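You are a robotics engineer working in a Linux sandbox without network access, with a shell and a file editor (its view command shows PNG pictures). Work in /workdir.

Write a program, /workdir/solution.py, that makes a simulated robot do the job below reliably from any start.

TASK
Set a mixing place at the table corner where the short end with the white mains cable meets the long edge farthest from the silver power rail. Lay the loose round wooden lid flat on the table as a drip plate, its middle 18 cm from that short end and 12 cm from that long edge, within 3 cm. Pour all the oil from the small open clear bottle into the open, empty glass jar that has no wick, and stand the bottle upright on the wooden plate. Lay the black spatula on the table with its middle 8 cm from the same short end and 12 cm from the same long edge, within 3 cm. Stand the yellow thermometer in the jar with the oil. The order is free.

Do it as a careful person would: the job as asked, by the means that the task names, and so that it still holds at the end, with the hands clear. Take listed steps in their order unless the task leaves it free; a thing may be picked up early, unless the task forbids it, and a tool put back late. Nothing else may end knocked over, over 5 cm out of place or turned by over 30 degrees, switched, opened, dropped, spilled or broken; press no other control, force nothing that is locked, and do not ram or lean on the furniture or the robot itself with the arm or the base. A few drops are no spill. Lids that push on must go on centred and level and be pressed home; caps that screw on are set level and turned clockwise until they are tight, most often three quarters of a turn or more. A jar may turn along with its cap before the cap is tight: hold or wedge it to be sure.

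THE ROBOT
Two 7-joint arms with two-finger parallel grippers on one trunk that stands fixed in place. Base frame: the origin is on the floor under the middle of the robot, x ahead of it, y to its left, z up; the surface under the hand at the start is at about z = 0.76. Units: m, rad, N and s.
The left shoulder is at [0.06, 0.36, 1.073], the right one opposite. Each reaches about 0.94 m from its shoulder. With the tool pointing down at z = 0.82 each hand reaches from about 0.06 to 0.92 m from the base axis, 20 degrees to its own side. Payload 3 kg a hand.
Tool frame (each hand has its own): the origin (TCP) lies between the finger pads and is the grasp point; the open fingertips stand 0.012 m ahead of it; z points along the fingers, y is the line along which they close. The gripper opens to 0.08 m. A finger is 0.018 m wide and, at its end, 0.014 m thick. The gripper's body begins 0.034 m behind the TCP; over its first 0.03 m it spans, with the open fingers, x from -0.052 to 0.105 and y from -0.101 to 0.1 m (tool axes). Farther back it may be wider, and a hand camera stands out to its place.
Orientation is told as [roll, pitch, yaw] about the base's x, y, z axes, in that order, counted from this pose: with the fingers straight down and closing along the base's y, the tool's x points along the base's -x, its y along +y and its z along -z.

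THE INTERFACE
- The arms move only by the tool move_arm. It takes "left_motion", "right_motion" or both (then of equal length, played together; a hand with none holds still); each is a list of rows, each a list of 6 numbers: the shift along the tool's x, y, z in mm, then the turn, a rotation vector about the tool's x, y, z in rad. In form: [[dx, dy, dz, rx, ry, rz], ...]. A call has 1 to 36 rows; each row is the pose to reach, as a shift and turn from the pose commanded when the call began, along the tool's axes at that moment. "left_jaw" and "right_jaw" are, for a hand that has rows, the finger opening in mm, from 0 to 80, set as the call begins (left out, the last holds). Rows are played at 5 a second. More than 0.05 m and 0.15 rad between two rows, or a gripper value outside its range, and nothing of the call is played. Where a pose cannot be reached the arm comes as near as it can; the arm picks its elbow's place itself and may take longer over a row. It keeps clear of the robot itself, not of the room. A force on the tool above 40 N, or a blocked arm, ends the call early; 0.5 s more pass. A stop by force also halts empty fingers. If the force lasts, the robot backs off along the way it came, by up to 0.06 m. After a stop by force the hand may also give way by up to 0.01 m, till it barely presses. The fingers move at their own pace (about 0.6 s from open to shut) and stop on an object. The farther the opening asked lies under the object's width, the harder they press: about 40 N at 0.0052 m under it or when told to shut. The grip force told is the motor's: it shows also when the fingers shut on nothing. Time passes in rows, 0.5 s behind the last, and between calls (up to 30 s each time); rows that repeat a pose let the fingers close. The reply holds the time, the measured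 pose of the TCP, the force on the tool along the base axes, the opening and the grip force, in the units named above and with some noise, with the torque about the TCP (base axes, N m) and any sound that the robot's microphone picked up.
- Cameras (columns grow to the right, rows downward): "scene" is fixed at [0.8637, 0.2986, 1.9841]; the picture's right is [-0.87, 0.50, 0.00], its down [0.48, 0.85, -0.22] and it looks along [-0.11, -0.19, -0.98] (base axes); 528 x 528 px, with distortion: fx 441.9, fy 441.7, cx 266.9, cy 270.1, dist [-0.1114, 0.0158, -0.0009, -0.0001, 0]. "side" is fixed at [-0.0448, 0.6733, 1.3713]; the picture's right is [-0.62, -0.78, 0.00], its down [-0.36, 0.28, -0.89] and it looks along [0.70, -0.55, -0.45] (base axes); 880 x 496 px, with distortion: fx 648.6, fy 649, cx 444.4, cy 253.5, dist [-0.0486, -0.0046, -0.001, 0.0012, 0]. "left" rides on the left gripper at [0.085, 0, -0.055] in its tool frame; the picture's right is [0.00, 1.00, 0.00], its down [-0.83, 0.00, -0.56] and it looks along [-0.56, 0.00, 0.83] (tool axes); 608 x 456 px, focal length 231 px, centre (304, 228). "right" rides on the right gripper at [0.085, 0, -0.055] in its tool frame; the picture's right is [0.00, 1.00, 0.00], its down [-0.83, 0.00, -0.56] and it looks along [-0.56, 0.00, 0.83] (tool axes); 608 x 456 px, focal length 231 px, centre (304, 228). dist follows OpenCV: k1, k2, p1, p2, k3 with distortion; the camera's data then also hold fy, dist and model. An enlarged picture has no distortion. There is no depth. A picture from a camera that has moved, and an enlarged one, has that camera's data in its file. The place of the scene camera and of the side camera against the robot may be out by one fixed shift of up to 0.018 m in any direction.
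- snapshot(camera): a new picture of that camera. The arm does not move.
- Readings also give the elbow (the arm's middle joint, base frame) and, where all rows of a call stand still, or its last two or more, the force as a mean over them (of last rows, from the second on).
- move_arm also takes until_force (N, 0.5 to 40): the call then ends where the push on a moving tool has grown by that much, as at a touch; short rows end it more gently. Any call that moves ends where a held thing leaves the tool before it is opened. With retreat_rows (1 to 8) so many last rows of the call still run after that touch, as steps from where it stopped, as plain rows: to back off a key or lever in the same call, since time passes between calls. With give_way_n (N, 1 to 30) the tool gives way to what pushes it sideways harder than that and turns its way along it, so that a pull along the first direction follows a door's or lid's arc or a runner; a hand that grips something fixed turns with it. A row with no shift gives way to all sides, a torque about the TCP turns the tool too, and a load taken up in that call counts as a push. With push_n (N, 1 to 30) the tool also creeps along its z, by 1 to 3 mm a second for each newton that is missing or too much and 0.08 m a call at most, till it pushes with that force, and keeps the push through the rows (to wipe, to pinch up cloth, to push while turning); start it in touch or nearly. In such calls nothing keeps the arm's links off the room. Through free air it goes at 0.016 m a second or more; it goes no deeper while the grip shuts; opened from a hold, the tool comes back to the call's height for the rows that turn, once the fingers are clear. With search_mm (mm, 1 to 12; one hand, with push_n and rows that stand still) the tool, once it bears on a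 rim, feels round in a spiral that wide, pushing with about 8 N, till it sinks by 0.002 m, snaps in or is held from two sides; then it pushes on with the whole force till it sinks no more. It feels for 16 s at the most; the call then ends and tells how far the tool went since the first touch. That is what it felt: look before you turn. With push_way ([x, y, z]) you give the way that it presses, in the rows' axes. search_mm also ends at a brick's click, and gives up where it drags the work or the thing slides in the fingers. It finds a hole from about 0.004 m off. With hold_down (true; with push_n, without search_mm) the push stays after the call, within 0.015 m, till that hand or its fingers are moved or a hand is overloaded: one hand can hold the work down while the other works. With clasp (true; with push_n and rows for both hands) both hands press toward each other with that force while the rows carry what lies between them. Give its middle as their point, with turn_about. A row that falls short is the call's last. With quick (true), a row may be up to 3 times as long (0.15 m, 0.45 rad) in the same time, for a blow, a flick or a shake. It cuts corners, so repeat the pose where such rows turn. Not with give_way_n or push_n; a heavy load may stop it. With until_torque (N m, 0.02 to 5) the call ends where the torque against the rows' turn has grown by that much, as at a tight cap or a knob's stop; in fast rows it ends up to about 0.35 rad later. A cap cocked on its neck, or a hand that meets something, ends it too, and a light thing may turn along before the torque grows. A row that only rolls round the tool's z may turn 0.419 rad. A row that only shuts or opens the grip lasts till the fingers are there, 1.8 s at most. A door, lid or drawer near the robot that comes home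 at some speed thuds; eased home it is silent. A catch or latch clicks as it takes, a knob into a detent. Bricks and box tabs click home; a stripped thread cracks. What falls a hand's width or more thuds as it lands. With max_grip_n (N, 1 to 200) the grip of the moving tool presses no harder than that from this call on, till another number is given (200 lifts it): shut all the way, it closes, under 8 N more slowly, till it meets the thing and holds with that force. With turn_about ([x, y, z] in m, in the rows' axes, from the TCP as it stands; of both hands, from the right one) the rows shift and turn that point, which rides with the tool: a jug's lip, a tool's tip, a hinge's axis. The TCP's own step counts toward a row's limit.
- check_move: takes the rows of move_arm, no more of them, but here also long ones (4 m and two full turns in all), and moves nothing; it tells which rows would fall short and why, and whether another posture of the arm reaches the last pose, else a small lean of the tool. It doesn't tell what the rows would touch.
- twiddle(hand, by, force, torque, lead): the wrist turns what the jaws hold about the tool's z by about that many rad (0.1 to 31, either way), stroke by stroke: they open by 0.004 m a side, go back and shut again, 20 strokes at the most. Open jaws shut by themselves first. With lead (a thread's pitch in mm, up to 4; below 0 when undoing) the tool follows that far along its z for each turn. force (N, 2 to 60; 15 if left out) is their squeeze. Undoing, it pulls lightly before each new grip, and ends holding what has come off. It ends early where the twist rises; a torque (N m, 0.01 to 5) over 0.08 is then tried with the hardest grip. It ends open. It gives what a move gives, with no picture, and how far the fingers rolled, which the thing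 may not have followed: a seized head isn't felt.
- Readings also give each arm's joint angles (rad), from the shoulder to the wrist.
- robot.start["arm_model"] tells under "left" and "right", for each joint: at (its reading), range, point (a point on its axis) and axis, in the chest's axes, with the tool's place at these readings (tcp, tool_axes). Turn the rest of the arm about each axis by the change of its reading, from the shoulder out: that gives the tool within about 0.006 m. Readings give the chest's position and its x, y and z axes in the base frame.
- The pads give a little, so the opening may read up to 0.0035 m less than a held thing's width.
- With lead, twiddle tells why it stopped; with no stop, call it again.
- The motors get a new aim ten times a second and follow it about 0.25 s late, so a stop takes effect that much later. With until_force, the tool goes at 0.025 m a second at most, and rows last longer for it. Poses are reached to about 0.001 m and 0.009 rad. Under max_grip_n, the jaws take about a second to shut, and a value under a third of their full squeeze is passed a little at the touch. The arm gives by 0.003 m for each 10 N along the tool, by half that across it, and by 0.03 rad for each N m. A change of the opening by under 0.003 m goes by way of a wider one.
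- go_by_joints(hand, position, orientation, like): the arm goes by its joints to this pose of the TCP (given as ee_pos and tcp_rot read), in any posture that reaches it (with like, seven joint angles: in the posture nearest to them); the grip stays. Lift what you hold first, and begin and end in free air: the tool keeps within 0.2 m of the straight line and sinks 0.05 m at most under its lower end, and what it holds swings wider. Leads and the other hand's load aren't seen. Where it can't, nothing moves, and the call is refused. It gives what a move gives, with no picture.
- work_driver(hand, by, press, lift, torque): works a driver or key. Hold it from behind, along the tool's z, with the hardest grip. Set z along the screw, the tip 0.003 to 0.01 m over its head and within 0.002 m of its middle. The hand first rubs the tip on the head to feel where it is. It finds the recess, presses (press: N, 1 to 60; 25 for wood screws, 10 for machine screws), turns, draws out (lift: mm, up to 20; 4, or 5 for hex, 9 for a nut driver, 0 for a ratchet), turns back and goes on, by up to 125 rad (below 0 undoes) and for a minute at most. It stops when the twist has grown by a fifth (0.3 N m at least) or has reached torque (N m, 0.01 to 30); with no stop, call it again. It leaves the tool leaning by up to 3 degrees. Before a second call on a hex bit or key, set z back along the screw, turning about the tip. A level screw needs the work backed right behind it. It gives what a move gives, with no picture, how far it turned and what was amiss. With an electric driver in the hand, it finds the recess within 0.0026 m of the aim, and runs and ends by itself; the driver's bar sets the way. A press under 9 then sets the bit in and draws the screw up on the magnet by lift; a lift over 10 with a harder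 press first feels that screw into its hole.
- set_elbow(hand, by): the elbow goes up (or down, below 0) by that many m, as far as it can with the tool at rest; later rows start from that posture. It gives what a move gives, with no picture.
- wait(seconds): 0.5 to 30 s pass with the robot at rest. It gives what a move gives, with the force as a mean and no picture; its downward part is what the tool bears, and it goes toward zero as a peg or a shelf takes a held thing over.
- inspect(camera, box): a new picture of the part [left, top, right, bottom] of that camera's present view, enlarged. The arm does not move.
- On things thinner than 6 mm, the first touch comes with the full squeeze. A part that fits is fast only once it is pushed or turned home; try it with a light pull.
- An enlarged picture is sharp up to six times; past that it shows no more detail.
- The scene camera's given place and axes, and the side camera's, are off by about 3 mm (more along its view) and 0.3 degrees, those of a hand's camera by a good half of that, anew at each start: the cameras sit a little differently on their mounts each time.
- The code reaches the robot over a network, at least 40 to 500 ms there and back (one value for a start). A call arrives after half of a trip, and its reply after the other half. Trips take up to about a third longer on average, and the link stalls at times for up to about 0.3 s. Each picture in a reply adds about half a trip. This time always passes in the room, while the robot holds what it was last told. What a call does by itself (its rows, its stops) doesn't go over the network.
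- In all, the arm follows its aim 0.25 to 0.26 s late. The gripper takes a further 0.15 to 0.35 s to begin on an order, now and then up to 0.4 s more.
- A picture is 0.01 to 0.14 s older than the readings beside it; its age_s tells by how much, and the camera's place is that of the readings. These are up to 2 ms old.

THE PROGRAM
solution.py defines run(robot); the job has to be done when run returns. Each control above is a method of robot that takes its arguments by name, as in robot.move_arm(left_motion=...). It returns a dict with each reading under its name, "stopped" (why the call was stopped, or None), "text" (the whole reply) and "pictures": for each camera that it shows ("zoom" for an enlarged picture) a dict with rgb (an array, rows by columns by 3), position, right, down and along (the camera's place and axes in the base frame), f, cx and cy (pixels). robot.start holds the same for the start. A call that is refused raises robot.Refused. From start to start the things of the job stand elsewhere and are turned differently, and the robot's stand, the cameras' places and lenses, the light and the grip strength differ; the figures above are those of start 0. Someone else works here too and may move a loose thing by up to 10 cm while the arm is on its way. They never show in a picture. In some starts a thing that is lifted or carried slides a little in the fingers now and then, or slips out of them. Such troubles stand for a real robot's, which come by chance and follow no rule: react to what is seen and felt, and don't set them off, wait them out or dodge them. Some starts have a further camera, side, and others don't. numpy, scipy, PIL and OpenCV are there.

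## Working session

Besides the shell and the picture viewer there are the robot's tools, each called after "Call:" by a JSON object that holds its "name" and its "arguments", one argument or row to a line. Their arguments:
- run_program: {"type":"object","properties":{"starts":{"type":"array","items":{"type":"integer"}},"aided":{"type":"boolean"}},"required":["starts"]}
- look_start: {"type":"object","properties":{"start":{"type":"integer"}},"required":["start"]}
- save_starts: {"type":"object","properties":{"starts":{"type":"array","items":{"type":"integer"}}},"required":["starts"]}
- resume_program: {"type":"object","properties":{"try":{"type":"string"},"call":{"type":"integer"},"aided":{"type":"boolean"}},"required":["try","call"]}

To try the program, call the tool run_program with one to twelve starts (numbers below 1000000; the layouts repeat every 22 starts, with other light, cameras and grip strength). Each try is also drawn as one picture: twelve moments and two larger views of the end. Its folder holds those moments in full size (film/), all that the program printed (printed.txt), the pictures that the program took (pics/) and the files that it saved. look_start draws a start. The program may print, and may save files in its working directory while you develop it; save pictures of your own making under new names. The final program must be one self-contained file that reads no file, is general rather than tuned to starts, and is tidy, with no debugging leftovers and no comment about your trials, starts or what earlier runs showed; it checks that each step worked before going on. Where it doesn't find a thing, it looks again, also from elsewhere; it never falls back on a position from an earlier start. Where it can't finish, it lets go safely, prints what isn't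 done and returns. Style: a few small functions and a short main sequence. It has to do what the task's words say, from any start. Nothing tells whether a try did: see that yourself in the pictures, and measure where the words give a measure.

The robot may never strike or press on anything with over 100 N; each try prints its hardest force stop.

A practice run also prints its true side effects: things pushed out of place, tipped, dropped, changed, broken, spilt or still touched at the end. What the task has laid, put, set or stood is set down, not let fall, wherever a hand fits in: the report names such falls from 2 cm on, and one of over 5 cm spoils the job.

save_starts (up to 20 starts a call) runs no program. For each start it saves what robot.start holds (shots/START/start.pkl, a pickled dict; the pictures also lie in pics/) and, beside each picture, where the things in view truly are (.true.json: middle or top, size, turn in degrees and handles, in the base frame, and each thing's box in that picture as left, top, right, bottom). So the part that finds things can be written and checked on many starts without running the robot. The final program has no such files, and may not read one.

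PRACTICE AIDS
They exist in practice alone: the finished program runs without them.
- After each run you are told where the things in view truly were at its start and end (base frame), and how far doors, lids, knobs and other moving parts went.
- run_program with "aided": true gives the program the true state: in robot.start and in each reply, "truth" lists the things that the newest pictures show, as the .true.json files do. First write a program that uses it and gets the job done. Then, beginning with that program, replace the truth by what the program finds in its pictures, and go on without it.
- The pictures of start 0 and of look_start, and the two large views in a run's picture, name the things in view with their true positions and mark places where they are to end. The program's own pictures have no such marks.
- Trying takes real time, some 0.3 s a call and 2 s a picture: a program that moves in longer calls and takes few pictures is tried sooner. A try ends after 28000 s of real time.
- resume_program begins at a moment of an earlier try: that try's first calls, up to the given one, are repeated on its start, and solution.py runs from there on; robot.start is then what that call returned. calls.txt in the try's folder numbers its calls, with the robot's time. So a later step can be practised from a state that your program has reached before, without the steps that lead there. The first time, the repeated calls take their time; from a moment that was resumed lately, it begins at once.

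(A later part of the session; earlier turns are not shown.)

```bash
cd /workdir && ls && wc -l src/* tools/* && cat src/a_head.py src/b_motion.py
```

```text
pics
runs
scratch
shots
solution.py
src
start0
tools
view
   22 src/a_head.py
  206 src/b_motion.py
  235 src/d_job0.py
   51 src/spy.py
   33 tools/base.py
   20 tools/e1.py
   20 tools/e2.py
   12 tools/e3.py
    3 tools/lg.sh
   20 tools/lib.py
   43 tools/mock.py
   11 tools/plan_all.py
    9 tools/show.py
  685 total
"""Set a mixing place: drip plate, spatula, oil poured into the jar, thermometer stood in it.

A tool pose is (x, y, z, yaw, pitch) in the base frame; the fingers always close level.
With a positive pitch the fingers lean towards the side of the hand camera.
"""
import itertools

import cv2
import numpy as np
from scipy.spatial.transform import Rotation

TABLE = 0.76
HANDS = ("left", "right")
DOWN = np.diag([-1.0, 1.0, -1.0])
UP = np.array([0.0, 0.0, 1.0, 0.0, 0.0])
deg = np.radians


class Trouble(Exception):
    """A step did not work as planned."""


# ---------------------------------------------------------------- geometry

def rotation(pose):
    """Tool axes (as columns) of one pose or an array of poses."""
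    pose = np.asarray(pose, float)
    angles = pose[..., [4, 3]].reshape(-1, 2)
    return (Rotation.from_euler("yz", angles).as_matrix() @ DOWN).reshape(*pose.shape[:-1], 3, 3)


def heading(angle):
    return np.stack([np.cos(angle), np.sin(angle), np.zeros_like(angle)], -1)


def tool_pose(point, yaw, pitch, in_tool=(0, 0, 0)):
    """The pose that brings the tool-frame point `in_tool` to `point`."""
    pose = np.array([*point, yaw, pitch], float)
    pose[:3] -= rotation(pose) @ np.asarray(in_tool, float)
    return pose


def backed(pose, distance):
    """The pose drawn back along the fingers."""
    return tool_pose(pose[:3], pose[3], pose[4], (0, 0, distance))


def raised(pose, z):
    return pose + UP * max(0.0, z - pose[2])


def to_tool(pose, points):
    return (np.asarray(points) - pose[:3]) @ rotation(pose)


def sweep(keys, step, turn):
    """Poses along straight lines through the key poses (last axis but one)."""
    keys = np.asarray(keys, float)
    poses = []
    for k in range(1, keys.shape[-2]):
        start, change = keys[..., k - 1, :], keys[..., k, :] - keys[..., k - 1, :]
        count = int(np.ceil(max(np.linalg.norm(change[..., :3], axis=-1).max() / step,
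                                np.linalg.norm(change[..., 3:], axis=-1).max() / turn, 1)))
        poses += [start + change * i / count for i in range(1, count + 1)]
    return np.stack(poses, -2)


def box_points(low, high):
    """Points on the faces of a box, at most 2.5 cm apart."""
    axes = [np.linspace(a, b, int(np.ceil(abs(b - a) / 0.025)) + 1) for a, b in zip(low, high)]
    grid = np.array(list(itertools.product(*axes)))
    return grid[(np.isclose(grid, low) | np.isclose(grid, high)).any(1)]


def ring_points(centre, radius, z):
    return np.array([*centre[:2], z]) + radius * heading(deg(np.arange(0, 360, 30)))


CAMERA_OUTLINE = ((0.045, -0.078), (0.06, -0.072), (0.076, -0.057), (0.094, -0.046), (0.111, -0.068), (0.092, -0.08))
BODY = np.vstack([box_points((-0.021, -0.101, -0.060), (0.021, 0.101, -0.035)),
                  box_points((-0.029, -0.101, -0.105), (0.029, 0.101, -0.080)),
                  box_points((-0.052, -0.017, -0.082), (-0.030, 0.017, -0.044)),
                  box_points((0.020, -0.080, -0.140), (0.068, 0.080, -0.115)),
                  [(x, y, z) for x, z in CAMERA_OUTLINE for y in (-0.013, 0, 0.013)]])
WRIST_RADII = np.array([0.058, 0.058, 0.048, 0.06, 0.046, 0.046, 0.05])


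def finger_points(gap):
    finger = np.vstack([box_points((-0.009, gap / 2, -0.007), (0.009, gap / 2 + 0.014, 0.012)),
                        box_points((-0.010, gap / 2 + 0.01, -0.034), (0.010, gap / 2 + 0.026, -0.02))])
    return np.vstack([finger, finger * [1, -1, 1]])


def clearance(points, obstacles):
    """Distance of each point from the nearest upright cylinder (x, y, radius, top)."""
    nearest = np.full(points.shape[:-1], np.inf)
    for x, y, radius, top in obstacles:
        beside = np.hypot(points[..., 0] - x, points[..., 1] - y) - radius
        above = points[..., 2] - top
        both = (beside > 0) & (above > 0)
        nearest = np.minimum(nearest, np.where(both, np.hypot(beside, above), np.maximum(beside, above)))
    return nearest


# ---------------------------------------------------------------- arms

class Arm:
    """One arm: its model for planning and the calls that move it."""

    def __init__(self, robot, name, readings):
        self.robot, self.name, self.readings = robot, name, readings
        model = robot.start["arm_model"][name]
        chest = np.array(robot.start["chest position"])
        self.side = 1 if name == "left" else -1
        self.zero, self.limits = np.array(model["at"]), np.array(model["range"])
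        self.points, self.axes = np.array(model["point"]) + chest, np.array(model["axis"])
        self.tcp, self.tool_axes = np.array(model["tcp"]) + chest, np.array(model["tool_axes"]).T
        self.yaw = self.read("tcp_rot")[2]

    def read(self, what):
        return np.array(self.readings[f"{self.name}_{what}"])

    @property
    def pose(self):
        _, pitch, yaw = self.read("tcp_rot")
        return np.array([*self.read("ee_pos"), self.yaw + np.angle(np.exp(1j * (yaw - self.yaw))), pitch])

    def yaws(self, point, step=15):
        """The tool yaws over `point` that the last joint allows."""
        bearing = np.arctan2(*(point[:2] - self.points[0, :2])[::-1])
        return bearing - self.side * deg(np.arange(-135, 226, step))

    def kinematics(self, joints):
        """Joint points, joint axes, TCP and tool axes for an array of postures."""
        turn, shift = np.eye(3)[None], np.zeros((len(joints), 3))
        points, axes = [], []
        for point, axis, angle in zip(self.points, self.axes, (joints - self.zero).T):
            points.append(turn @ point + shift)
            turn = turn @ Rotation.from_rotvec(np.outer(angle, axis)).as_matrix()
            shift = points[-1] - turn @ point
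            axes.append(turn @ axis)
        return np.stack(points, 1), np.stack(axes, 1), turn @ self.tcp + shift, turn @ self.tool_axes

    def follow(self, paths):
        """Per pose of each path: the room left in the joints, and the middles of the wrist's parts."""
        joints = np.tile(self.read("joint angles"), (len(paths), 1))
        room, wrists = [], []
        for goal in paths.transpose(1, 0, 2):
            goal_axes = rotation(goal)
            for _ in range(4):
                points, axes, tcp, tool = self.kinematics(joints)
                twist = Rotation.from_matrix(goal_axes @ tool.transpose(0, 2, 1)).as_rotvec()
                miss = np.hstack([goal[:, :3] - tcp, 0.3 * twist])
                jacobian = np.concatenate([np.cross(axes, tcp[:, None] - points), 0.3 * axes], 2)
                inverse = jacobian @ np.linalg.inv(jacobian.transpose(0, 2, 1) @ jacobian + 2e-4 * np.eye(6))
                drift = -0.05 * joints * [0, 0, 1, 0, 0, 0, 0]
                rest = miss - np.einsum("nji,nj->ni", jacobian, drift)
                joints = joints + np.clip(drift + np.einsum("nji,ni->nj", inverse, rest), -0.4, 0.4)
                joints = np.clip(joints, *self.limits.T)
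            free = np.minimum(joints - self.limits[:, 0], self.limits[:, 1] - joints).min(1)
            free = np.minimum(free, joints[:, 3] - 0.45)
            room.append(np.where(np.linalg.norm(miss, axis=1) < 0.004, free, 0.0))
            wrist, forearm = points[:, 5], points[:, 3] - points[:, 5]
            bulge = -self.side * 0.075 * axes[:, 5]
            wrists.append(np.stack([wrist, wrist + bulge, wrist + bulge + 0.25 * forearm, wrist + 0.5 * forearm,
                                    *(tcp - back * tool[:, :, 2] for back in (0.14, 0.19, 0.24))], 1))
        return np.stack(room, 1), np.stack(wrists, 1)

    def costs(self, routes, obstacles, gap, load=None, judged_from=0):
        """How cramped each route of key poses is; infinite where it collides or is out of reach."""
        routes = np.array([[self.pose, *route] for route in routes])
        paths = sweep(routes, 0.045, 0.25)
        first = sweep(routes[:, :judged_from + 1], 0.045, 0.25).shape[1] - 1 if judged_from else 0
        room, wrists = self.follow(paths)
        room, wrists, paths = room[:, first:].min(1), wrists[:, first:], paths[:, first:]
        carried = finger_points(gap) if load is None else np.vstack([finger_points(gap), load])
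        cost = np.full(len(routes), np.inf)
        for i in np.flatnonzero(room > 0.06):
            turn, shift = rotation(paths[i]).transpose(0, 2, 1), paths[i, :, None, :3]
            body = BODY @ turn + shift
            free = min(clearance(body, obstacles).min(), body[..., 2].min() - TABLE + 0.005,
                       (np.minimum(clearance(wrists[i], obstacles), wrists[i, ..., 2] - TABLE) - WRIST_RADII).min(),
                       clearance(carried @ turn + shift, obstacles).min() + 0.004)
            if free > 0.004:
                cost[i] = 10 * max(0, 1 - free / 0.03) ** 2 + 8 * max(0, 1 - room[i] / 0.5) ** 2
        return cost + 0.15 * np.abs(np.diff(routes[..., 3], axis=1)).sum(1)

    def rows(self, poses):
        """The poses as shifts and turns from the present pose, in the tool's axes."""
        tool = Rotation.from_euler("xyz", self.read("tcp_rot")).as_matrix() @ DOWN
        shifts = (poses[:, :3] - self.read("ee_pos")) @ tool * 1000
        return np.hstack([shifts, Rotation.from_matrix(tool.T @ rotation(poses)).as_rotvec()]).tolist()

    def reaches(self, route):
        """Whether the robot itself finds the whole route within reach."""
        poses = sweep([self.pose, *route], 1.0, 1.0)
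        return "fall short" not in self.robot.check_move(**{self.name + "_motion": self.rows(poses)})["text"]

    def move(self, route, step=0.04, turn=0.13, jaw=None, **options):
        """Go through the key poses. Returns why the robot stopped early, or None."""
        poses = sweep([self.pose, *route], step, turn)
        poses = np.vstack([poses, poses[-1:]])
        if jaw is not None:
            options[self.name + "_jaw"] = 1000 * jaw
        for part in np.array_split(poses, int(np.ceil(len(poses) / min(36, 3.0 / turn)))):
            reply = self.robot.move_arm(**{self.name + "_motion": self.rows(part)}, **options)
            self.readings.update(reply)
            near = np.linalg.norm(part[:, :3] - self.read("ee_pos"), axis=1) + 0.1 * np.abs(
                np.angle(np.exp(1j * (part[:, 3] - self.read("tcp_rot")[2]))))
            self.yaw = part[near.argmin(), 3]
            if reply["stopped"]:
                return reply["stopped"]
        return None

    def go(self, route, **options):
        """Go through the key poses in free air; raises Trouble unless the last one is reached."""
        stopped = self.move(route, **options)
        miss = self.pose - route[-1]
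        if stopped or np.linalg.norm(miss[:3]) > 0.006 or np.abs(miss[3:]).max() > 0.06:
            raise Trouble(f"the {self.name} hand did not get there ({stopped or 'out of reach'})")

    def grip(self, gap, force=200):
        """Set the fingers and return the opening that they reach."""
        self.readings.update(self.robot.move_arm(**{
            self.name + "_motion": [[0] * 6] * 5, self.name + "_jaw": 1000 * gap, "max_grip_n": force}))
        return float(self.read("finger_gap"))
```

```bash
cd /workdir && cat src/d_job0.py src/spy.py
```

```text
SAFE = TABLE + 0.27
SIZE = {"lid": (0.037, 0.019), "jar": (0.036, 0.079), "bottle": (0.0245, 0.091), "thermometer": (0.028, 0.028)}
NAMES = {"lid": "wooden lid", "jar": "candle jar", "bottle": "oil bottle", "thermometer": "thermometer", "spatula": "spatula"}
MODE = "neck"

class World:
    def __init__(s, robot):
        s.robot = robot; s.readings = dict(robot.start); s.things = {}
        s.arms = [Arm(robot, h, s.readings) for h in HANDS]
        T = {t['name']: t for t in robot.start['truth']}
        t = T['class table']; a = deg(t['yaw']) + np.pi
        s.u = heading(a); s.v = heading(a - np.pi / 2)
        s.corner = np.array([*t['top'][:2], TABLE]) - 0.99 * s.u - 0.341 * s.v
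        s.fixed = [(*s.at(.417, .45)[:2], .072, TABLE + .187), (*s.at(.63, .358)[:2], .072, TABLE + .187), (*s.at(.518, .356)[:2], .036, TABLE + .088)]
        s.see()
    def at(s, u, v): return s.corner + u * s.u + v * s.v
    def see(s, name=None):
        for n, full in NAMES.items():
            t = s.robot.known[full]
            p = np.array([*t['centre'][:2], TABLE]); a = deg(t.get('yaw', 0))
            if n == 'thermometer':
                a = a - np.pi / 2      # towards the tip
                p = p - 0.069 * heading(a)
            s.things[n] = (p, a)
        return s.things.get(name)
    def obstacles(s, *without):
        return s.fixed + [(*s.things[n][0][:2], r, TABLE + h + (0.017 if n == 'bottle' and s.plated else 0)) for n, (r, h) in SIZE.items() if n not in without]
    plated = False

def park(arm):
    home = np.array([0.42, 0.5 * arm.side, TABLE + 0.36, 0, 0])
    if np.abs(arm.pose - home).max() > 0.01: arm.go([raised(arm.pose, SAFE), home], jaw=0.08)

def choose(options):
    """options: (cost, arm, route, extra)"""
    options = sorted([o for o in options if np.isfinite(o[0])], key=lambda o: o[0])
    for o in options[:8]:
        if o[1].reaches(o[2]):
            print('  chose', round(o[0], 2), o[1].name, np.round(o[2][-1], 3), 'of', len(options))
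            return o
        print('  rejected', round(o[0], 2), o[1].name, np.round(o[2][-1], 3))
    raise Trouble('no way')

def approach(arm, grasp):
    near = backed(grasp, 0.06)
    return [raised(arm.pose, SAFE), raised(near, SAFE), near, grasp]

def carry(start, end, height):
    return [start + UP * height, end + UP * height, end]

def pick(w, name, grasps, gap, onward):
    """grasps(arm) -> list of (pose, penalty); onward(arm, pose) -> cost"""
    options = []
    for arm in w.arms:
        G = grasps(arm)
        routes = [approach(arm, g) for g, _ in G]
        cost = arm.costs(routes, w.obstacles(name), gap) + [p for _, p in G]
        for i in np.argsort(cost)[:40]:
            if np.isfinite(cost[i]):
                options.append((cost[i] + onward(arm, routes[i][-1]), arm, routes[i]))
    _, arm, route = choose(options)
    for other in w.arms:
        if other is not arm: park(other)
    before = w.see(name)[0]
    arm.go(route[:2], jaw=gap)
    w.robot.shot(arm, before, 0.13)
    arm.go(route[2:3])
    w.robot.shot(arm, before, 0.06)
    if np.linalg.norm(w.see(name)[0] - before) > 0.002:
        print('MOVED', name, w.see(name)[0] - before)
        arm.go([raised(arm.pose, SAFE)])
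        return pick(w, name, grasps, gap, onward)
    print('stop', arm.move(route[3:], step=0.005, until_force=6))
    print('gap', arm.grip(0), arm.read('grip_force'))
    return arm

def set_down(arm, route, gap):
    arm.go([*route[:-1], route[-1] + UP * 0.008], step=0.025, turn=0.1)
    print('touch', bool(arm.move([route[-1] - UP * 0.012], step=0.0015, until_force=3)), round(arm.pose[2] - route[-1][2], 4))
    arm.grip(gap)
    away = backed(arm.pose, 0.06)
    arm.go([away], step=0.015)
    arm.go([raised(away, SAFE)])

def place_routes(arm, grasp, anchor, goal, yaws, heights=(0.025, 0.06, 0.11)):
    held = to_tool(grasp, anchor)
    R = []
    for y in yaws:
        end = tool_pose(goal, y, grasp[4], held)
        R += [(carry(grasp, end, h), 10 * h) for h in heights]
    return R

def best_place(w, arm, name, R, gap, load, ahead=False):
    if ahead:
        routes = [[raised(arm.pose, SAFE), raised(r[-1], SAFE), r[-1], backed(r[-1], 0.06)] for r, _ in R]
        return arm.costs(routes, w.obstacles(name), gap, None, judged_from=2).min()
    cost = arm.costs([r + [backed(r[-1], 0.06)] for r, _ in R], w.obstacles(name), gap, None) + arm.costs([r for r, _ in R], w.obstacles(name, 'lid'), gap, load) + [p for _, p in R]
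    return choose([(c, arm, r) for c, (r, _) in zip(cost, R)])[2]

def cached(f):
    memo = {}
    def g(arm, grasp):
        key = (arm.name, *np.round(f.key(grasp), 3))
        if key not in memo: memo[key] = f(arm, grasp)
        return memo[key]
    return g

def do_lid(w):
    goal = w.at(0.18, 0.12)
    def grasps(arm):
        p = w.see('lid')[0]
        return [(tool_pose(p + [0, 0, 0.018], y, deg(t)), abs(t) / 10) for y in arm.yaws(p) for t in (0, -15, 15)]
    def onward(arm, g):
        return best_place(w, arm, 'lid', place_routes(arm, g, w.things['lid'][0], goal, arm.yaws(goal), [0.03]), 0.08, None, True)
    onward.key = lambda g: g[4:]
    arm = pick(w, 'lid', grasps, 0.08, cached(onward))
    p = w.things['lid'][0]; g = arm.pose
    R = place_routes(arm, g, p + [0, 0, 0.002], goal, arm.yaws(goal))
    set_down(arm, best_place(w, arm, 'lid', R, 0.08, to_tool(g, ring_points(p, .037, TABLE + .002))), 0.08)
    w.see()

def do_spatula(w):
    goal = w.at(0.08, 0.12); av = np.arctan2(w.v[1], w.v[0])
    def lined(arm, point, a):
        mid = arm.yaws(point).mean()
        return [y for y in a + np.pi * np.arange(-4, 5) if abs(y - mid) < np.pi]
    def grasps(arm):
        p, a = w.see('spatula')
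        return [(tool_pose(p + s * heading(a) - (0.0035 - 0.035 * s) * heading(a + np.pi / 2) + [0, 0, 0.015 + abs(t) * 0.00008], y, deg(t)), abs(t) / 15 + 25 * abs(s - 0.01))
                for s in (0.015, -0.01, -0.035, -0.06) for y in lined(arm, p, a) for t in (0, -15, 15, -30, 30)]
    def onward(arm, g):
        p, a = w.things['spatula']
        return best_place(w, arm, 'spatula', place_routes(arm, g, p, goal, lined(arm, goal, av), [0.03]), 0.03, None, True)
    arm = pick(w, 'spatula', grasps, 0.04, onward)
    p, a = w.things['spatula']; g = arm.pose
    R = place_routes(arm, g, p + [0, 0, 0.001], goal, lined(arm, goal, av), (0.025, 0.06, 0.11, 0.13))
    load = to_tool(g, [p + s * heading(a) + d * heading(a + np.pi / 2) for s in np.linspace(-.104, .104, 9) for d in (-.02, .02)])
    set_down(arm, best_place(w, arm, 'spatula', R, 0.03, load), 0.03)
    w.see()

POUR = [(0, -0.065, 0.040), (30, -0.035, 0.040), (55, -0.012, 0.028), (70, -0.010, 0.018), (90, -0.008, 0.014), (110, -0.004, 0.014), (128, 0.0, 0.014)]
def pour_route(jar, lip, yaw, pitch, lift):
    return [tool_pose(jar - out * heading(yaw) + [0, 0, 0.079 + up + lift], yaw, pitch - deg(t), lip) for t, out, up in POUR]

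def do_bottle(w):
    def lip_of(g, p): return to_tool(g, p - 0.0205 * heading(g[3]) + [0, 0, 0.091])
    def load_of(g, p): return to_tool(g, np.vstack([ring_points(p, r, TABLE + z) for r, z in ((.0245, 0), (.0245, .023), (.0245, .046), (.0195, .068), (.0205, .091))]))
    def grasps(arm):
        p = w.see('bottle')[0]
        if MODE == 'body':
            return [(tool_pose(p + [0, 0, 0.038], y, deg(t), (0, 0, 0.003)), abs(t - 62) / 10) for y in arm.yaws(p) for t in (60, 66, 72)]
        return [(tool_pose(p + [0, 0, 0.074], y, deg(t), (0, 0, 0.002)), abs(t - 62) / 10) for y in arm.yaws(p) for t in (52, 62, 72)]
    def pours(arm, g, p):
        jar = w.things['jar'][0]
        return [(pour_route(jar, lip_of(g, p), y, g[4], lift), 150 * lift) for y in arm.yaws(jar) for lift in (0, 0.01)]
    def onward(arm, g):
        p = w.things['bottle'][0]; goal = w.things['lid'][0] + [0, 0, 0.017]
        R = pours(arm, g, p)
        a = (arm.costs([[raised(arm.pose, SAFE), raised(r[0], SAFE)] + r for r, _ in R], w.obstacles('bottle'), 0.05, load_of(g, p), judged_from=2) + [c for _, c in R]).min()
        b = best_place(w, arm, 'bottle', place_routes(arm, g, p, goal, arm.yaws(goal), [0.03]), 0.08, None, True)
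        if 0: print('   onward', arm.name, round(g[4], 2), round(a, 2), round(b, 2))
        return a + b
    onward.key = lambda g: g[4:]
    arm = pick(w, 'bottle', grasps, 0.08, cached(onward))
    p = w.things['bottle'][0]; g = arm.pose; load = load_of(g, p)
    w.robot.shot(arm, p + [0, 0, .05], 0.06)
    R = [([g + UP * h, raised(r[0], g[2] + h)] + r, c + 10 * h) for r, c in pours(arm, g, p) for h in (0.03, 0.11)]
    cost = arm.costs([r for r, _ in R], w.obstacles('bottle'), 0.05, load) + [c for _, c in R]
    route = choose([(c, arm, r) for c, (r, _) in zip(cost, R)])[2]
    arm.go(route[:3], step=0.02, turn=0.09)
    w.robot.shot(arm, w.things['jar'][0] + [0, 0, .05], 0.13)
    jar = w.things['jar'][0]
    if np.linalg.norm(w.see('jar')[0] - jar) > 0.002: print('JAR MOVED'); raise Trouble('jar moved')
    arm.go(route[3:5], step=0.015, turn=0.08)
    arm.go(route[5:7], step=0.01, turn=0.025)
    w.robot.shot('side', jar + [0, 0, .08], 0.15)
    arm.go(route[7:], step=0.01, turn=0.04)
    w.robot.shot('side', jar + [0, 0, .08], 0.15)
    print(w.robot.wait(seconds=6)[arm.name + '_contact_force'])
    w.robot.shot('side', jar + [0, 0, .08], 0.15)
    w.robot.shot(arm, jar + [0, 0, .08], 0.08)
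    arm.go(route[2:-1][::-1], step=0.015, turn=0.08)
    goal = w.see('lid')[0] + [0, 0, 0.017]
    start = arm.pose; held = to_tool(g, p)
    R = [([raised(start, e[2] + h), e + UP * h, e], 10 * h) for e in [tool_pose(goal, y, g[4], held) for y in arm.yaws(goal)] for h in (0.02, 0.09)]
    set_down(arm, best_place(w, arm, 'bottle', R, 0.08, load - 0), 0.08)
    w.plated = True; w.see()

def do_thermometer(w):
    def lined(arm, point, a):
        mid = arm.yaws(point).mean()
        return [y for y in a + np.pi * np.arange(-4, 5) if abs(y - mid) < np.pi]
    def grasps(arm):
        p, a = w.see('thermometer')
        return [(tool_pose(p + [0, 0, 0.019], y, deg(t)), abs(t) / 30) for y in lined(arm, p, a) for t in (0, 7, 14, 21, 30, -15)]
    def stands(arm, g):
        p, a = w.things['thermometer']; jar = w.things['jar'][0]
        tip = to_tool(g, p + 0.154 * heading(a) + [0, 0, 0.006]); s = np.sign(np.cos(g[3] - a))
        R = []
        for y in arm.yaws(jar):
            d = s * heading(y)
            R.append([tool_pose(jar + o * d + [0, 0, z], y, g[4] + s * deg(90 - lean), tip) for o, z, lean in ((0, .10, 25), (.018, .03, 25), (.027, .014, 30), (.028, .012, 37))])
        return R
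    def onward(arm, g):
        return arm.costs([[raised(arm.pose, SAFE)] + r for r in stands(arm, g)], w.obstacles('thermometer'), 0.06, None, judged_from=2).min()
    arm = pick(w, 'thermometer', grasps, 0.07, onward)
    g = arm.pose; p, a = w.things['thermometer']
    load = to_tool(g, [p + s * heading(a) + [0, 0, .006] for s in np.linspace(0, .154, 8)])
    R = [[g + UP * 0.12, r[0]] + r[1:] for r in stands(arm, g)]
    cost = arm.costs(R, w.obstacles('thermometer'), 0.06) + arm.costs(R, w.obstacles('thermometer', 'jar'), 0.06, load)
    route = choose([(c, arm, r) for c, r in zip(cost, R)])[2]
    arm.go(route[:2], step=0.025, turn=0.1)
    jar = w.things['jar'][0]
    w.robot.shot(arm, jar + [0, 0, .08], 0.1)
    print('in', arm.move(route[2:], step=0.004, turn=0.03, until_force=2), arm.pose - route[-1])
    w.robot.shot('side', jar + [0, 0, .08], 0.15)
    arm.grip(0.06)
    away = backed(arm.pose, 0.06)
    arm.go([away], step=0.015)
    arm.go([raised(away, SAFE)])
    w.robot.wait(seconds=3)
    w.robot.shot('side', jar + [0, 0, .08], 0.15)

def run(robot):
    import sys
    if type(robot).__name__ != 'Mock': sys.stdout = open('out.txt', 'w', buffering=1)
    w = World(Spy(robot))
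    for arm in w.arms: park(arm)
    for step in (do_lid, do_spatula, do_bottle, do_thermometer):
        print('==', step.__name__)
        try: step(w)
        except Trouble as e: print('TROUBLE', e); raise
        for arm in w.arms: park(arm)
    for arm in w.arms: park(arm)
    w.robot.snapshot(camera='scene')
import pickle as _pickle, time as _time
def _proj(c, P):
    d = np.asarray(P,float) - c['position']
    x = d @ c['right'] / (d @ c['along']); y = d @ c['down'] / (d @ c['along'])
    if 'dist' in c:
        k1,k2,p1,p2,k3 = c['dist']; r = x*x+y*y; g = 1+k1*r+k2*r*r+k3*r**3
        x, y = x*g+2*p1*x*y+p2*(r+2*x*x), y*g+p1*(r+2*y*y)+2*p2*x*y
    return np.stack([c['cx']+c['f']*x, c['cy']+c.get('fy',c['f'])*y], -1)
class Spy:
    FIVE = ['wooden lid', 'oil bottle', 'candle jar', 'spatula', 'thermometer']
    def __init__(s, robot):
        s.r = robot; s.start = robot.start; s.Refused = robot.Refused; s.n = 0; s.known = {}; s.last = dict(robot.start)
        s.log = open('log.txt', 'w'); s.note('start', {}, robot.start)
    def note(s, name, kw, r):
        ch = []
        for t in r.get('truth', []):
            if t['name'] in s.FIVE:
                o = s.known.get(t['name'])
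                if o is None or np.abs(np.subtract(o['centre'], t['centre'])).max() > 0.0015 or abs(o.get('tilt', 0) - t.get('tilt', 0)) > 1:
                    ch.append(f"{t['name']} {t['centre']} y{t.get('yaw')} t{t.get('tilt')}")
                s.known[t['name']] = t
        s.last.update({k: v for k, v in r.items() if k.startswith(('left_', 'right_'))})
        hs = [h for h in ('left', 'right') if h + '_motion' in kw]
        line = f"{s.n} t={r.get('t')} {name} " + ' '.join(f'{k}={v}' for k, v in kw.items() if not k.endswith('_motion'))
        if name == 'move_arm':
            for h in hs:
                line += f" {h}[{len(kw[h+'_motion'])}] p{r[h+'_ee_pos']} r{r[h+'_tcp_rot']} F{r[h+'_contact_force']} gap {r[h+'_finger_gap']} g{r[h+'_grip_force']} q{r[h+'_joint angles']}"
        if name == 'check_move': line += ' ' + r['text']
        else:
            extra = [l for l in r.get('text', '').split('\n') if not l.startswith(('left', 'right', 'chest', 't:')) and 'of its own' not in l]
            if extra: line += ' TEXT ' + '|'.join(extra)
        if r.get('stopped'): line += f" STOPPED {r['stopped']}"
        if ch: line += '\n      TRUTH ' + '; '.join(ch)
        print(line, file=s.log, flush=True)
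        if r.get('pictures') and 'truth' in r:
            _pickle.dump({'call': name, 'kw': kw, 'truth': dict(s.known), 'readings': {k: v for k, v in s.last.items() if k.startswith(('left_', 'right_'))}}, open(f'truth_{s.n:03d}.pkl', 'wb'))
    def __getattr__(s, name):
        def call(**kw):
            r = getattr(s.r, name)(**kw); s.n += 1; s.note(name, kw, r); return r
        return call
    def shot(s, cam, P, rad):
        if not isinstance(cam, str):
            R = rotation(cam.pose)
            c = dict(position=cam.pose[:3] + R @ [.085, 0, -.055], right=R[:, 1], down=R @ [-.8267, 0, -.5626], along=R @ [-.5626, 0, .8267], f=230.9, cx=304, cy=228); cam = cam.name; W, H = 608, 456
        else:
            if cam not in s.start['pictures']: return
            c = s.start['pictures'][cam]; H, W = c['rgb'].shape[:2]
        u = _proj(c, P); k = rad * c['f'] / np.linalg.norm(P - c['position'])
        b = [int(np.clip(v, 0, m)) for v, m in zip((u[0] - k, u[1] - k, u[0] + k, u[1] + k), (W, H, W, H))]
        if b[2] - b[0] > 10 and b[3] - b[1] > 10: s.inspect(camera=cam, box=b)
```

```bash
cd /workdir && cat tools/lib.py tools/base.py tools/show.py tools/lg.sh tools/mock.py tools/plan_all.py; ls runs shots | head -80; ls shots/0 shots/0/pics
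```

```text
import json,pickle,numpy as np,cv2,glob,os
def start(i): return pickle.load(open(f'/workdir/shots/{i}/start.pkl','rb'))
def truth(i):
    T={}
    for f in glob.glob(f'/workdir/shots/{i}/pics/*.true.json'):
        for t in json.load(open(f))['things']: T[t['name']]=t
    return T
def sheet(ims,cols,path,labels=None):
    h=max(i.shape[0] for i in ims); w=max(i.shape[1] for i in ims)
    rows=(len(ims)+cols-1)//cols
    S=np.zeros((rows*h,cols*w,3),np.uint8)
    for k,im in enumerate(ims):
        if im.ndim==2: im=np.dstack([im]*3)
        im=np.ascontiguousarray(im).copy()
        if labels: cv2.putText(im,str(labels[k]),(4,16),cv2.FONT_HERSHEY_SIMPLEX,0.55,(255,255,0),2)
        S[k//cols*h:k//cols*h+im.shape[0],k%cols*w:k%cols*w+im.shape[1]]=im
    cv2.imwrite(path,S[...,::-1])
def pic(path):
    c=json.load(open(path+'.json')); c={k:(np.array(v) if isinstance(v,list) else v) for k,v in c.items()}
    c['rgb']=cv2.imread(path+'.png')[...,::-1].copy(); return c
import numpy as np, cv2, pickle
from scipy.spatial.transform import Rotation as Rot
DOWN = np.diag([-1.0, 1.0, -1.0])
def ori(rpy): return Rot.from_euler('xyz', rpy).as_matrix() @ DOWN
def rv(v): return Rot.from_rotvec(v).as_matrix()
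class H:
    def __init__(s, robot):
        s.r = robot; s.last = robot.start
    def pose(s, h): return np.array(s.last[h+'_ee_pos']), ori(s.last[h+'_tcp_rot'])
    def go(s, h, p, R=None, jaw=None, step=0.04, astep=0.13, hold=0, **kw):
        p = np.array(p, float)
        p0, R0 = s.pose(h)
        if R is None: R = R0
        d = R0.T @ (p - p0); w = Rot.from_matrix(R0.T @ R).as_rotvec()
        n = int(max(1, np.ceil(np.linalg.norm(d)/step), np.ceil(np.linalg.norm(w)/astep)))
        if n > 36:
            s.go(h, (p+p0)/2, R0 @ rv(w/2), jaw, step, astep, **kw)
            return s.go(h, p, R, jaw, step, astep, **kw)
        rows = [[*(d*1000*k/n), *(w*k/n)] for k in range(1, n+1)]
        rows += [rows[-1]]*hold
        a = {h+'_motion': [[float(x) for x in r] for r in rows]}
        if jaw is not None: a[h+'_jaw'] = jaw
        s.last = s.r.move_arm(**a, **kw)
        p1, R1 = s.pose(h)
        print(h, 'go', np.round(p,3), 'err', np.round((p1-p)*1000,1), round(np.linalg.norm(Rot.from_matrix(R1.T@R).as_rotvec()),3), s.last['stopped'], 'F', s.last[h+'_contact_force'], 'gap', s.last[h+'_finger_gap'], 'q', s.last[h+'_joint angles'], list(s.last.get('pictures',{})))
        return s.last
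def proj(c, P):
    d = np.asarray(P,float) - c['position']
    x = d @ c['right'] / (d @ c['along']); y = d @ c['down'] / (d @ c['along'])
    if 'dist' in c:
        k1,k2,p1,p2,k3 = c['dist']; r = x*x+y*y; g = 1+k1*r+k2*r*r+k3*r**3
        x, y = x*g+2*p1*x*y+p2*(r+2*x*x), y*g+p1*(r+2*y*y)+2*p2*x*y
    return np.stack([c['cx']+c['f']*x, c['cy']+c.get('fy',c['f'])*y], -1)
import sys; sys.path.insert(0,'/workdir/tools')
from lib import *
d=sys.argv[1]; ids=sys.argv[2].split(','); cols=int(sys.argv[3]) if len(sys.argv)>3 else 3
d=glob.glob(f'/workdir/runs/{d}*')[0]
fs=sorted(glob.glob(d+'/pics/*.png'))
if ids!=['all']: fs=[f for i in ids for f in fs if os.path.basename(f).startswith(i)]
W=int(sys.argv[4]) if len(sys.argv)>4 else 608
ims=[cv2.imread(f)[...,::-1] for f in fs]; ims=[cv2.resize(i,None,fx=min(W/i.shape[1],W*.75/i.shape[0]),fy=min(W/i.shape[1],W*.75/i.shape[0]),interpolation=cv2.INTER_AREA) for i in ims]
sheet(ims,cols,'/workdir/view/a.png',[os.path.basename(f)[:-4] for f in fs])
#!/bin/bash
# compact log
sed -E 's/ q\[[^]]*\]//; s/ TEXT stopped in row[^|]*STOPPED/ STOPPED/; s/; the commanded pose now.*//' /workdir/runs/$1/log.txt | grep -v 'every row is in reach' | cut -c1-${2:-260}
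import sys; sys.path.insert(0,'/workdir/tools'); sys.path.insert(0,'/workdir')
from lib import *
from scipy.spatial.transform import Rotation as Rot
import copy
DOWN=np.diag([-1.,1,-1])
class Mock:
    class Refused(Exception): pass
    def __init__(s,S,i,T=None):
        s.S=S; s.start=start(i); s.T=T or truth(i); s.start['truth']=list(s.T.values()); s.st={k:v for k,v in s.start.items() if k.startswith(('left_','right_'))}
        s.arms={h:S.Arm(s,h,s.st) for h in ('left','right')}; s.held={}; s.t=0
    def reply(s): return {**copy.deepcopy(s.st),'stopped':None,'text':'','t':s.t,'truth':copy.deepcopy(list(s.T.values())),'pictures':{}}
    def ik(s,h,q,p,R):
        a=s.arms[h]; q=q[None]
        for _ in range(8):
            P,A,tcp,tool=a.kinematics(q)
            e=np.hstack([p-tcp[0],.3*Rot.from_matrix(R@tool[0].T).as_rotvec()]); J=np.hstack([np.cross(A[0],tcp-P[0]),.3*A[0]]).T
            Ji=J.T@np.linalg.inv(J@J.T+1e-4*np.eye(6)); d=-0.025*q[0]*[0,0,1,0,0,0,0]
            q=np.clip(q+np.clip(d+Ji@(e-J@d),-.3,.3),*a.limits.T)
        return q[0],np.linalg.norm(e)
    def move_arm(s,**kw):
        for h in ('left','right'):
            if h+'_motion' not in kw: continue
            rows=np.array(kw[h+'_motion'],float); assert len(rows)<=36
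            p0=np.array(s.st[h+'_ee_pos']); R0=Rot.from_euler('xyz',s.st[h+'_tcp_rot']).as_matrix()@DOWN; q=np.array(s.st[h+'_joint angles'])
            if h+'_jaw' in kw:
                g=kw[h+'_jaw']/1000
                if g==0:
                    n=min(['wooden lid','oil bottle','spatula','thermometer'],key=lambda n:np.linalg.norm(np.array(s.T[n]['centre'])-p0)-(0.06 if n in('spatula','thermometer') else 0)*0.8)
                    s.held[h]=(n,R0.T@(np.array(s.T[n]['centre'])-p0)); g={'wooden lid':.0724,'oil bottle':.048,'spatula':.011,'thermometer':.045}[n]
                else: s.held.pop(h,None)
                s.st[h+'_finger_gap']=g
            last=(p0,R0)
            for r in rows:
                p=p0+R0@r[:3]/1000; R=R0@Rot.from_rotvec(r[3:]).as_matrix()
                assert np.linalg.norm(p-last[0])<=0.05 and Rot.from_matrix(R@last[1].T).magnitude()<=0.15; last=(p,R)
                q,e=s.ik(h,q,p,R); s.t+=.2
            s.st[h+'_ee_pos']=p.tolist(); s.st[h+'_tcp_rot']=Rot.from_matrix(R@DOWN).as_euler('xyz').tolist(); s.st[h+'_joint angles']=q.tolist()
            if h in s.held: s.T[s.held[h][0]]['centre']=(p+R@s.held[h][1]).tolist()
        return s.reply()
    def check_move(s,**kw): return {'text':'every row is in reach','pictures':{}}
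    def wait(s,**kw): return s.reply()
    def inspect(s,**kw): return {'pictures':{},'text':''}
    snapshot=inspect
import sys; sys.path.insert(0,'/workdir/tools')
from mock import *
import solution as S, io, contextlib, time
S.MODE=sys.argv[1]
for i in map(int,sys.argv[2:]):
    b=io.StringIO(); t=time.time(); ok='ok'
    with contextlib.redirect_stdout(b):
        try: S.run(Mock(S,i))
        except S.Trouble: ok='FAIL'
    L=[l.split() for l in b.getvalue().split('\n') if 'chose' in l]
    print(i,ok,round(time.time()-t),' '.join(l[2][0]+l[1] for l in L),flush=True)
runs:
003_start0
004_start0
005_start0
006_start0
007_start0
008_start0
009_start0
009_start1
009_start8

shots:
0
1
10
11
12
13
14
15
16
17
18
19
2
20
21
22
23
24
25
26
27
28
29
3
30
31
32
33
34
35
36
37
38
39
4
5
6
7
8
9
shots/0:
pics
start.pkl

shots/0/pics:
000_left.json
000_left.png
000_left.true.json
000_right.json
000_right.png
000_right.true.json
000_scene.json
000_scene.png
000_scene.true.json
000_side.json
000_side.png
000_side.true.json
```

```bash
cd /workdir && ls runs/009_start0/pics | grep png; python3 tools/show.py 009_start0 006,009,025,028,046,048,052,056,060 3 520; python3 -c "
import json
d=json.load(open('shots/0/pics/000_scene.true.json'))
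for t in d['things']: print(t)
"
```

```text
000_left.png
000_right.png
000_scene.png
000_side.png
006_zoom.png
009_zoom.png
025_zoom.png
028_zoom.png
046_zoom.png
048_zoom.png
052_zoom.png
056_zoom.png
060_zoom.png
062_zoom.png
065_zoom.png
066_zoom.png
082_zoom.png
084_zoom.png
092_zoom.png
098_zoom.png
100_scene.png
{'name': 'wooden lid', 'centre': [0.643, -0.163, 0.771], 'size': [0.074, 0.074, 0.017], 'yaw': -135.0, 'tilt': 0, 'foot_top_z': [0.762, 0.779], 'box': [240, 172, 265, 196]}
{'name': 'class table', 'top': [1.167, 0.417, 0.76], 'size': [1.92, 0.639], 'yaw': -135.0}
{'name': 'oil bottle', 'centre': [0.746, 0.004, 0.805], 'size': [0.049, 0.049, 0.091], 'yaw': -43.0, 'tilt': 0, 'foot_top_z': [0.76, 0.851], 'box': [240, 232, 258, 257]}
{'name': 'candle jar', 'centre': [0.47, 0.146, 0.8], 'size': [0.072, 0.072, 0.079], 'yaw': 145.0, 'tilt': 0, 'foot_top_z': [0.76, 0.839], 'box': [346, 225, 376, 257]}
{'name': 'spatula', 'centre': [0.62, 0.166, 0.765], 'size': [0.207, 0.04, 0.01], 'yaw': -45.0, 'tilt': 4, 'foot_top_z': [0.759, 0.772], 'box': [280, 260, 352, 285]}
{'name': 'thermometer', 'centre': [0.701, 0.26, 0.775], 'size': [0.046, 0.026, 0.166], 'yaw': -135.0, 'tilt': 90, 'foot_top_z': [0.762, 0.788], 'box': [279, 303, 330, 326]}
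{'name': 'jar', 'top': [0.47, 0.146, 0.77], 'size': [0.048, 0.048], 'yaw': 145.0}
{'name': 'bottle stand', 'centre': [1.203, 0.217, 0.78], 'size': [0.29, 0.151, 0.04], 'yaw': 147.0, 'tilt': 0, 'foot_top_z': [0.76, 0.8], 'box': [84, 362, 194, 427]}
{'name': 'melter lid', 'centre': [0.839, -0.065, 0.938], 'size': [0.129, 0.115, 0.017], 'yaw': -127.0, 'tilt': 0, 'foot_top_z': [0.93, 0.946], 'box': [177, 200, 224, 250]}
{'name': 'laminated menu', 'centre': [0.686, -0.194, 0.761], 'size': [0.29, 0.227, 0.001], 'yaw': -43.0, 'tilt': 0, 'foot_top_z': [0.761, 0.762], 'box': [180, 142, 291, 230]}
{'name': 'laminated guide', 'centre': [0.689, -0.195, 0.762], 'size': [0.292, 0.229, 0.001], 'yaw': -44.0, 'tilt': 0, 'foot_top_z': [0.762, 0.762], 'box': [177, 140, 291, 231]}
{'name': 'work mat', 'centre': [0.698, -0.194, 0.76], 'size': [0.41, 0.276, 0.001], 'yaw': -43.0, 'tilt': 0, 'foot_top_z': [0.76, 0.761], 'box': [153, 131, 309, 244]}
{'name': 'care card', 'centre': [0.681, -0.248, 0.762], 'size': [0.051, 0.089, 0.0], 'yaw': -43.0, 'tilt': 0, 'foot_top_z': [0.762, 0.763], 'box': [217, 153, 240, 182]}
{'name': 'wick tube', 'centre': [0.496, -0.243, 0.766], 'size': [0.013, 0.011, 0.134], 'yaw': -132.0, 'tilt': 90, 'foot_top_z': [0.76, 0.771], 'box': [261, 135, 304, 148]}
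{'name': 'melter handle', 'centre': [0.848, 0.005, 0.875], 'handles': [[0.822, 0.004, 0.874]], 'moves': 'turns', 'axis': [0.0, 0.0, -1.0], 'pivot': [0.867, 0.004, 0.76], 'now': 0.0, 'shut_open': [0.0, 132.0], 'box': [202, 246, 226, 266]}
{'name': 'melter heat switch', 'centre': [0.812, -0.101, 0.784], 'handles': [[0.81, -0.104, 0.784]], 'moves': 'turns', 'axis': [0.0, 0.0, 1.0], 'pivot': [0.813, -0.1, 0.784], 'now': -0.0, 'shut_open': [0.0, 14.0]}
```

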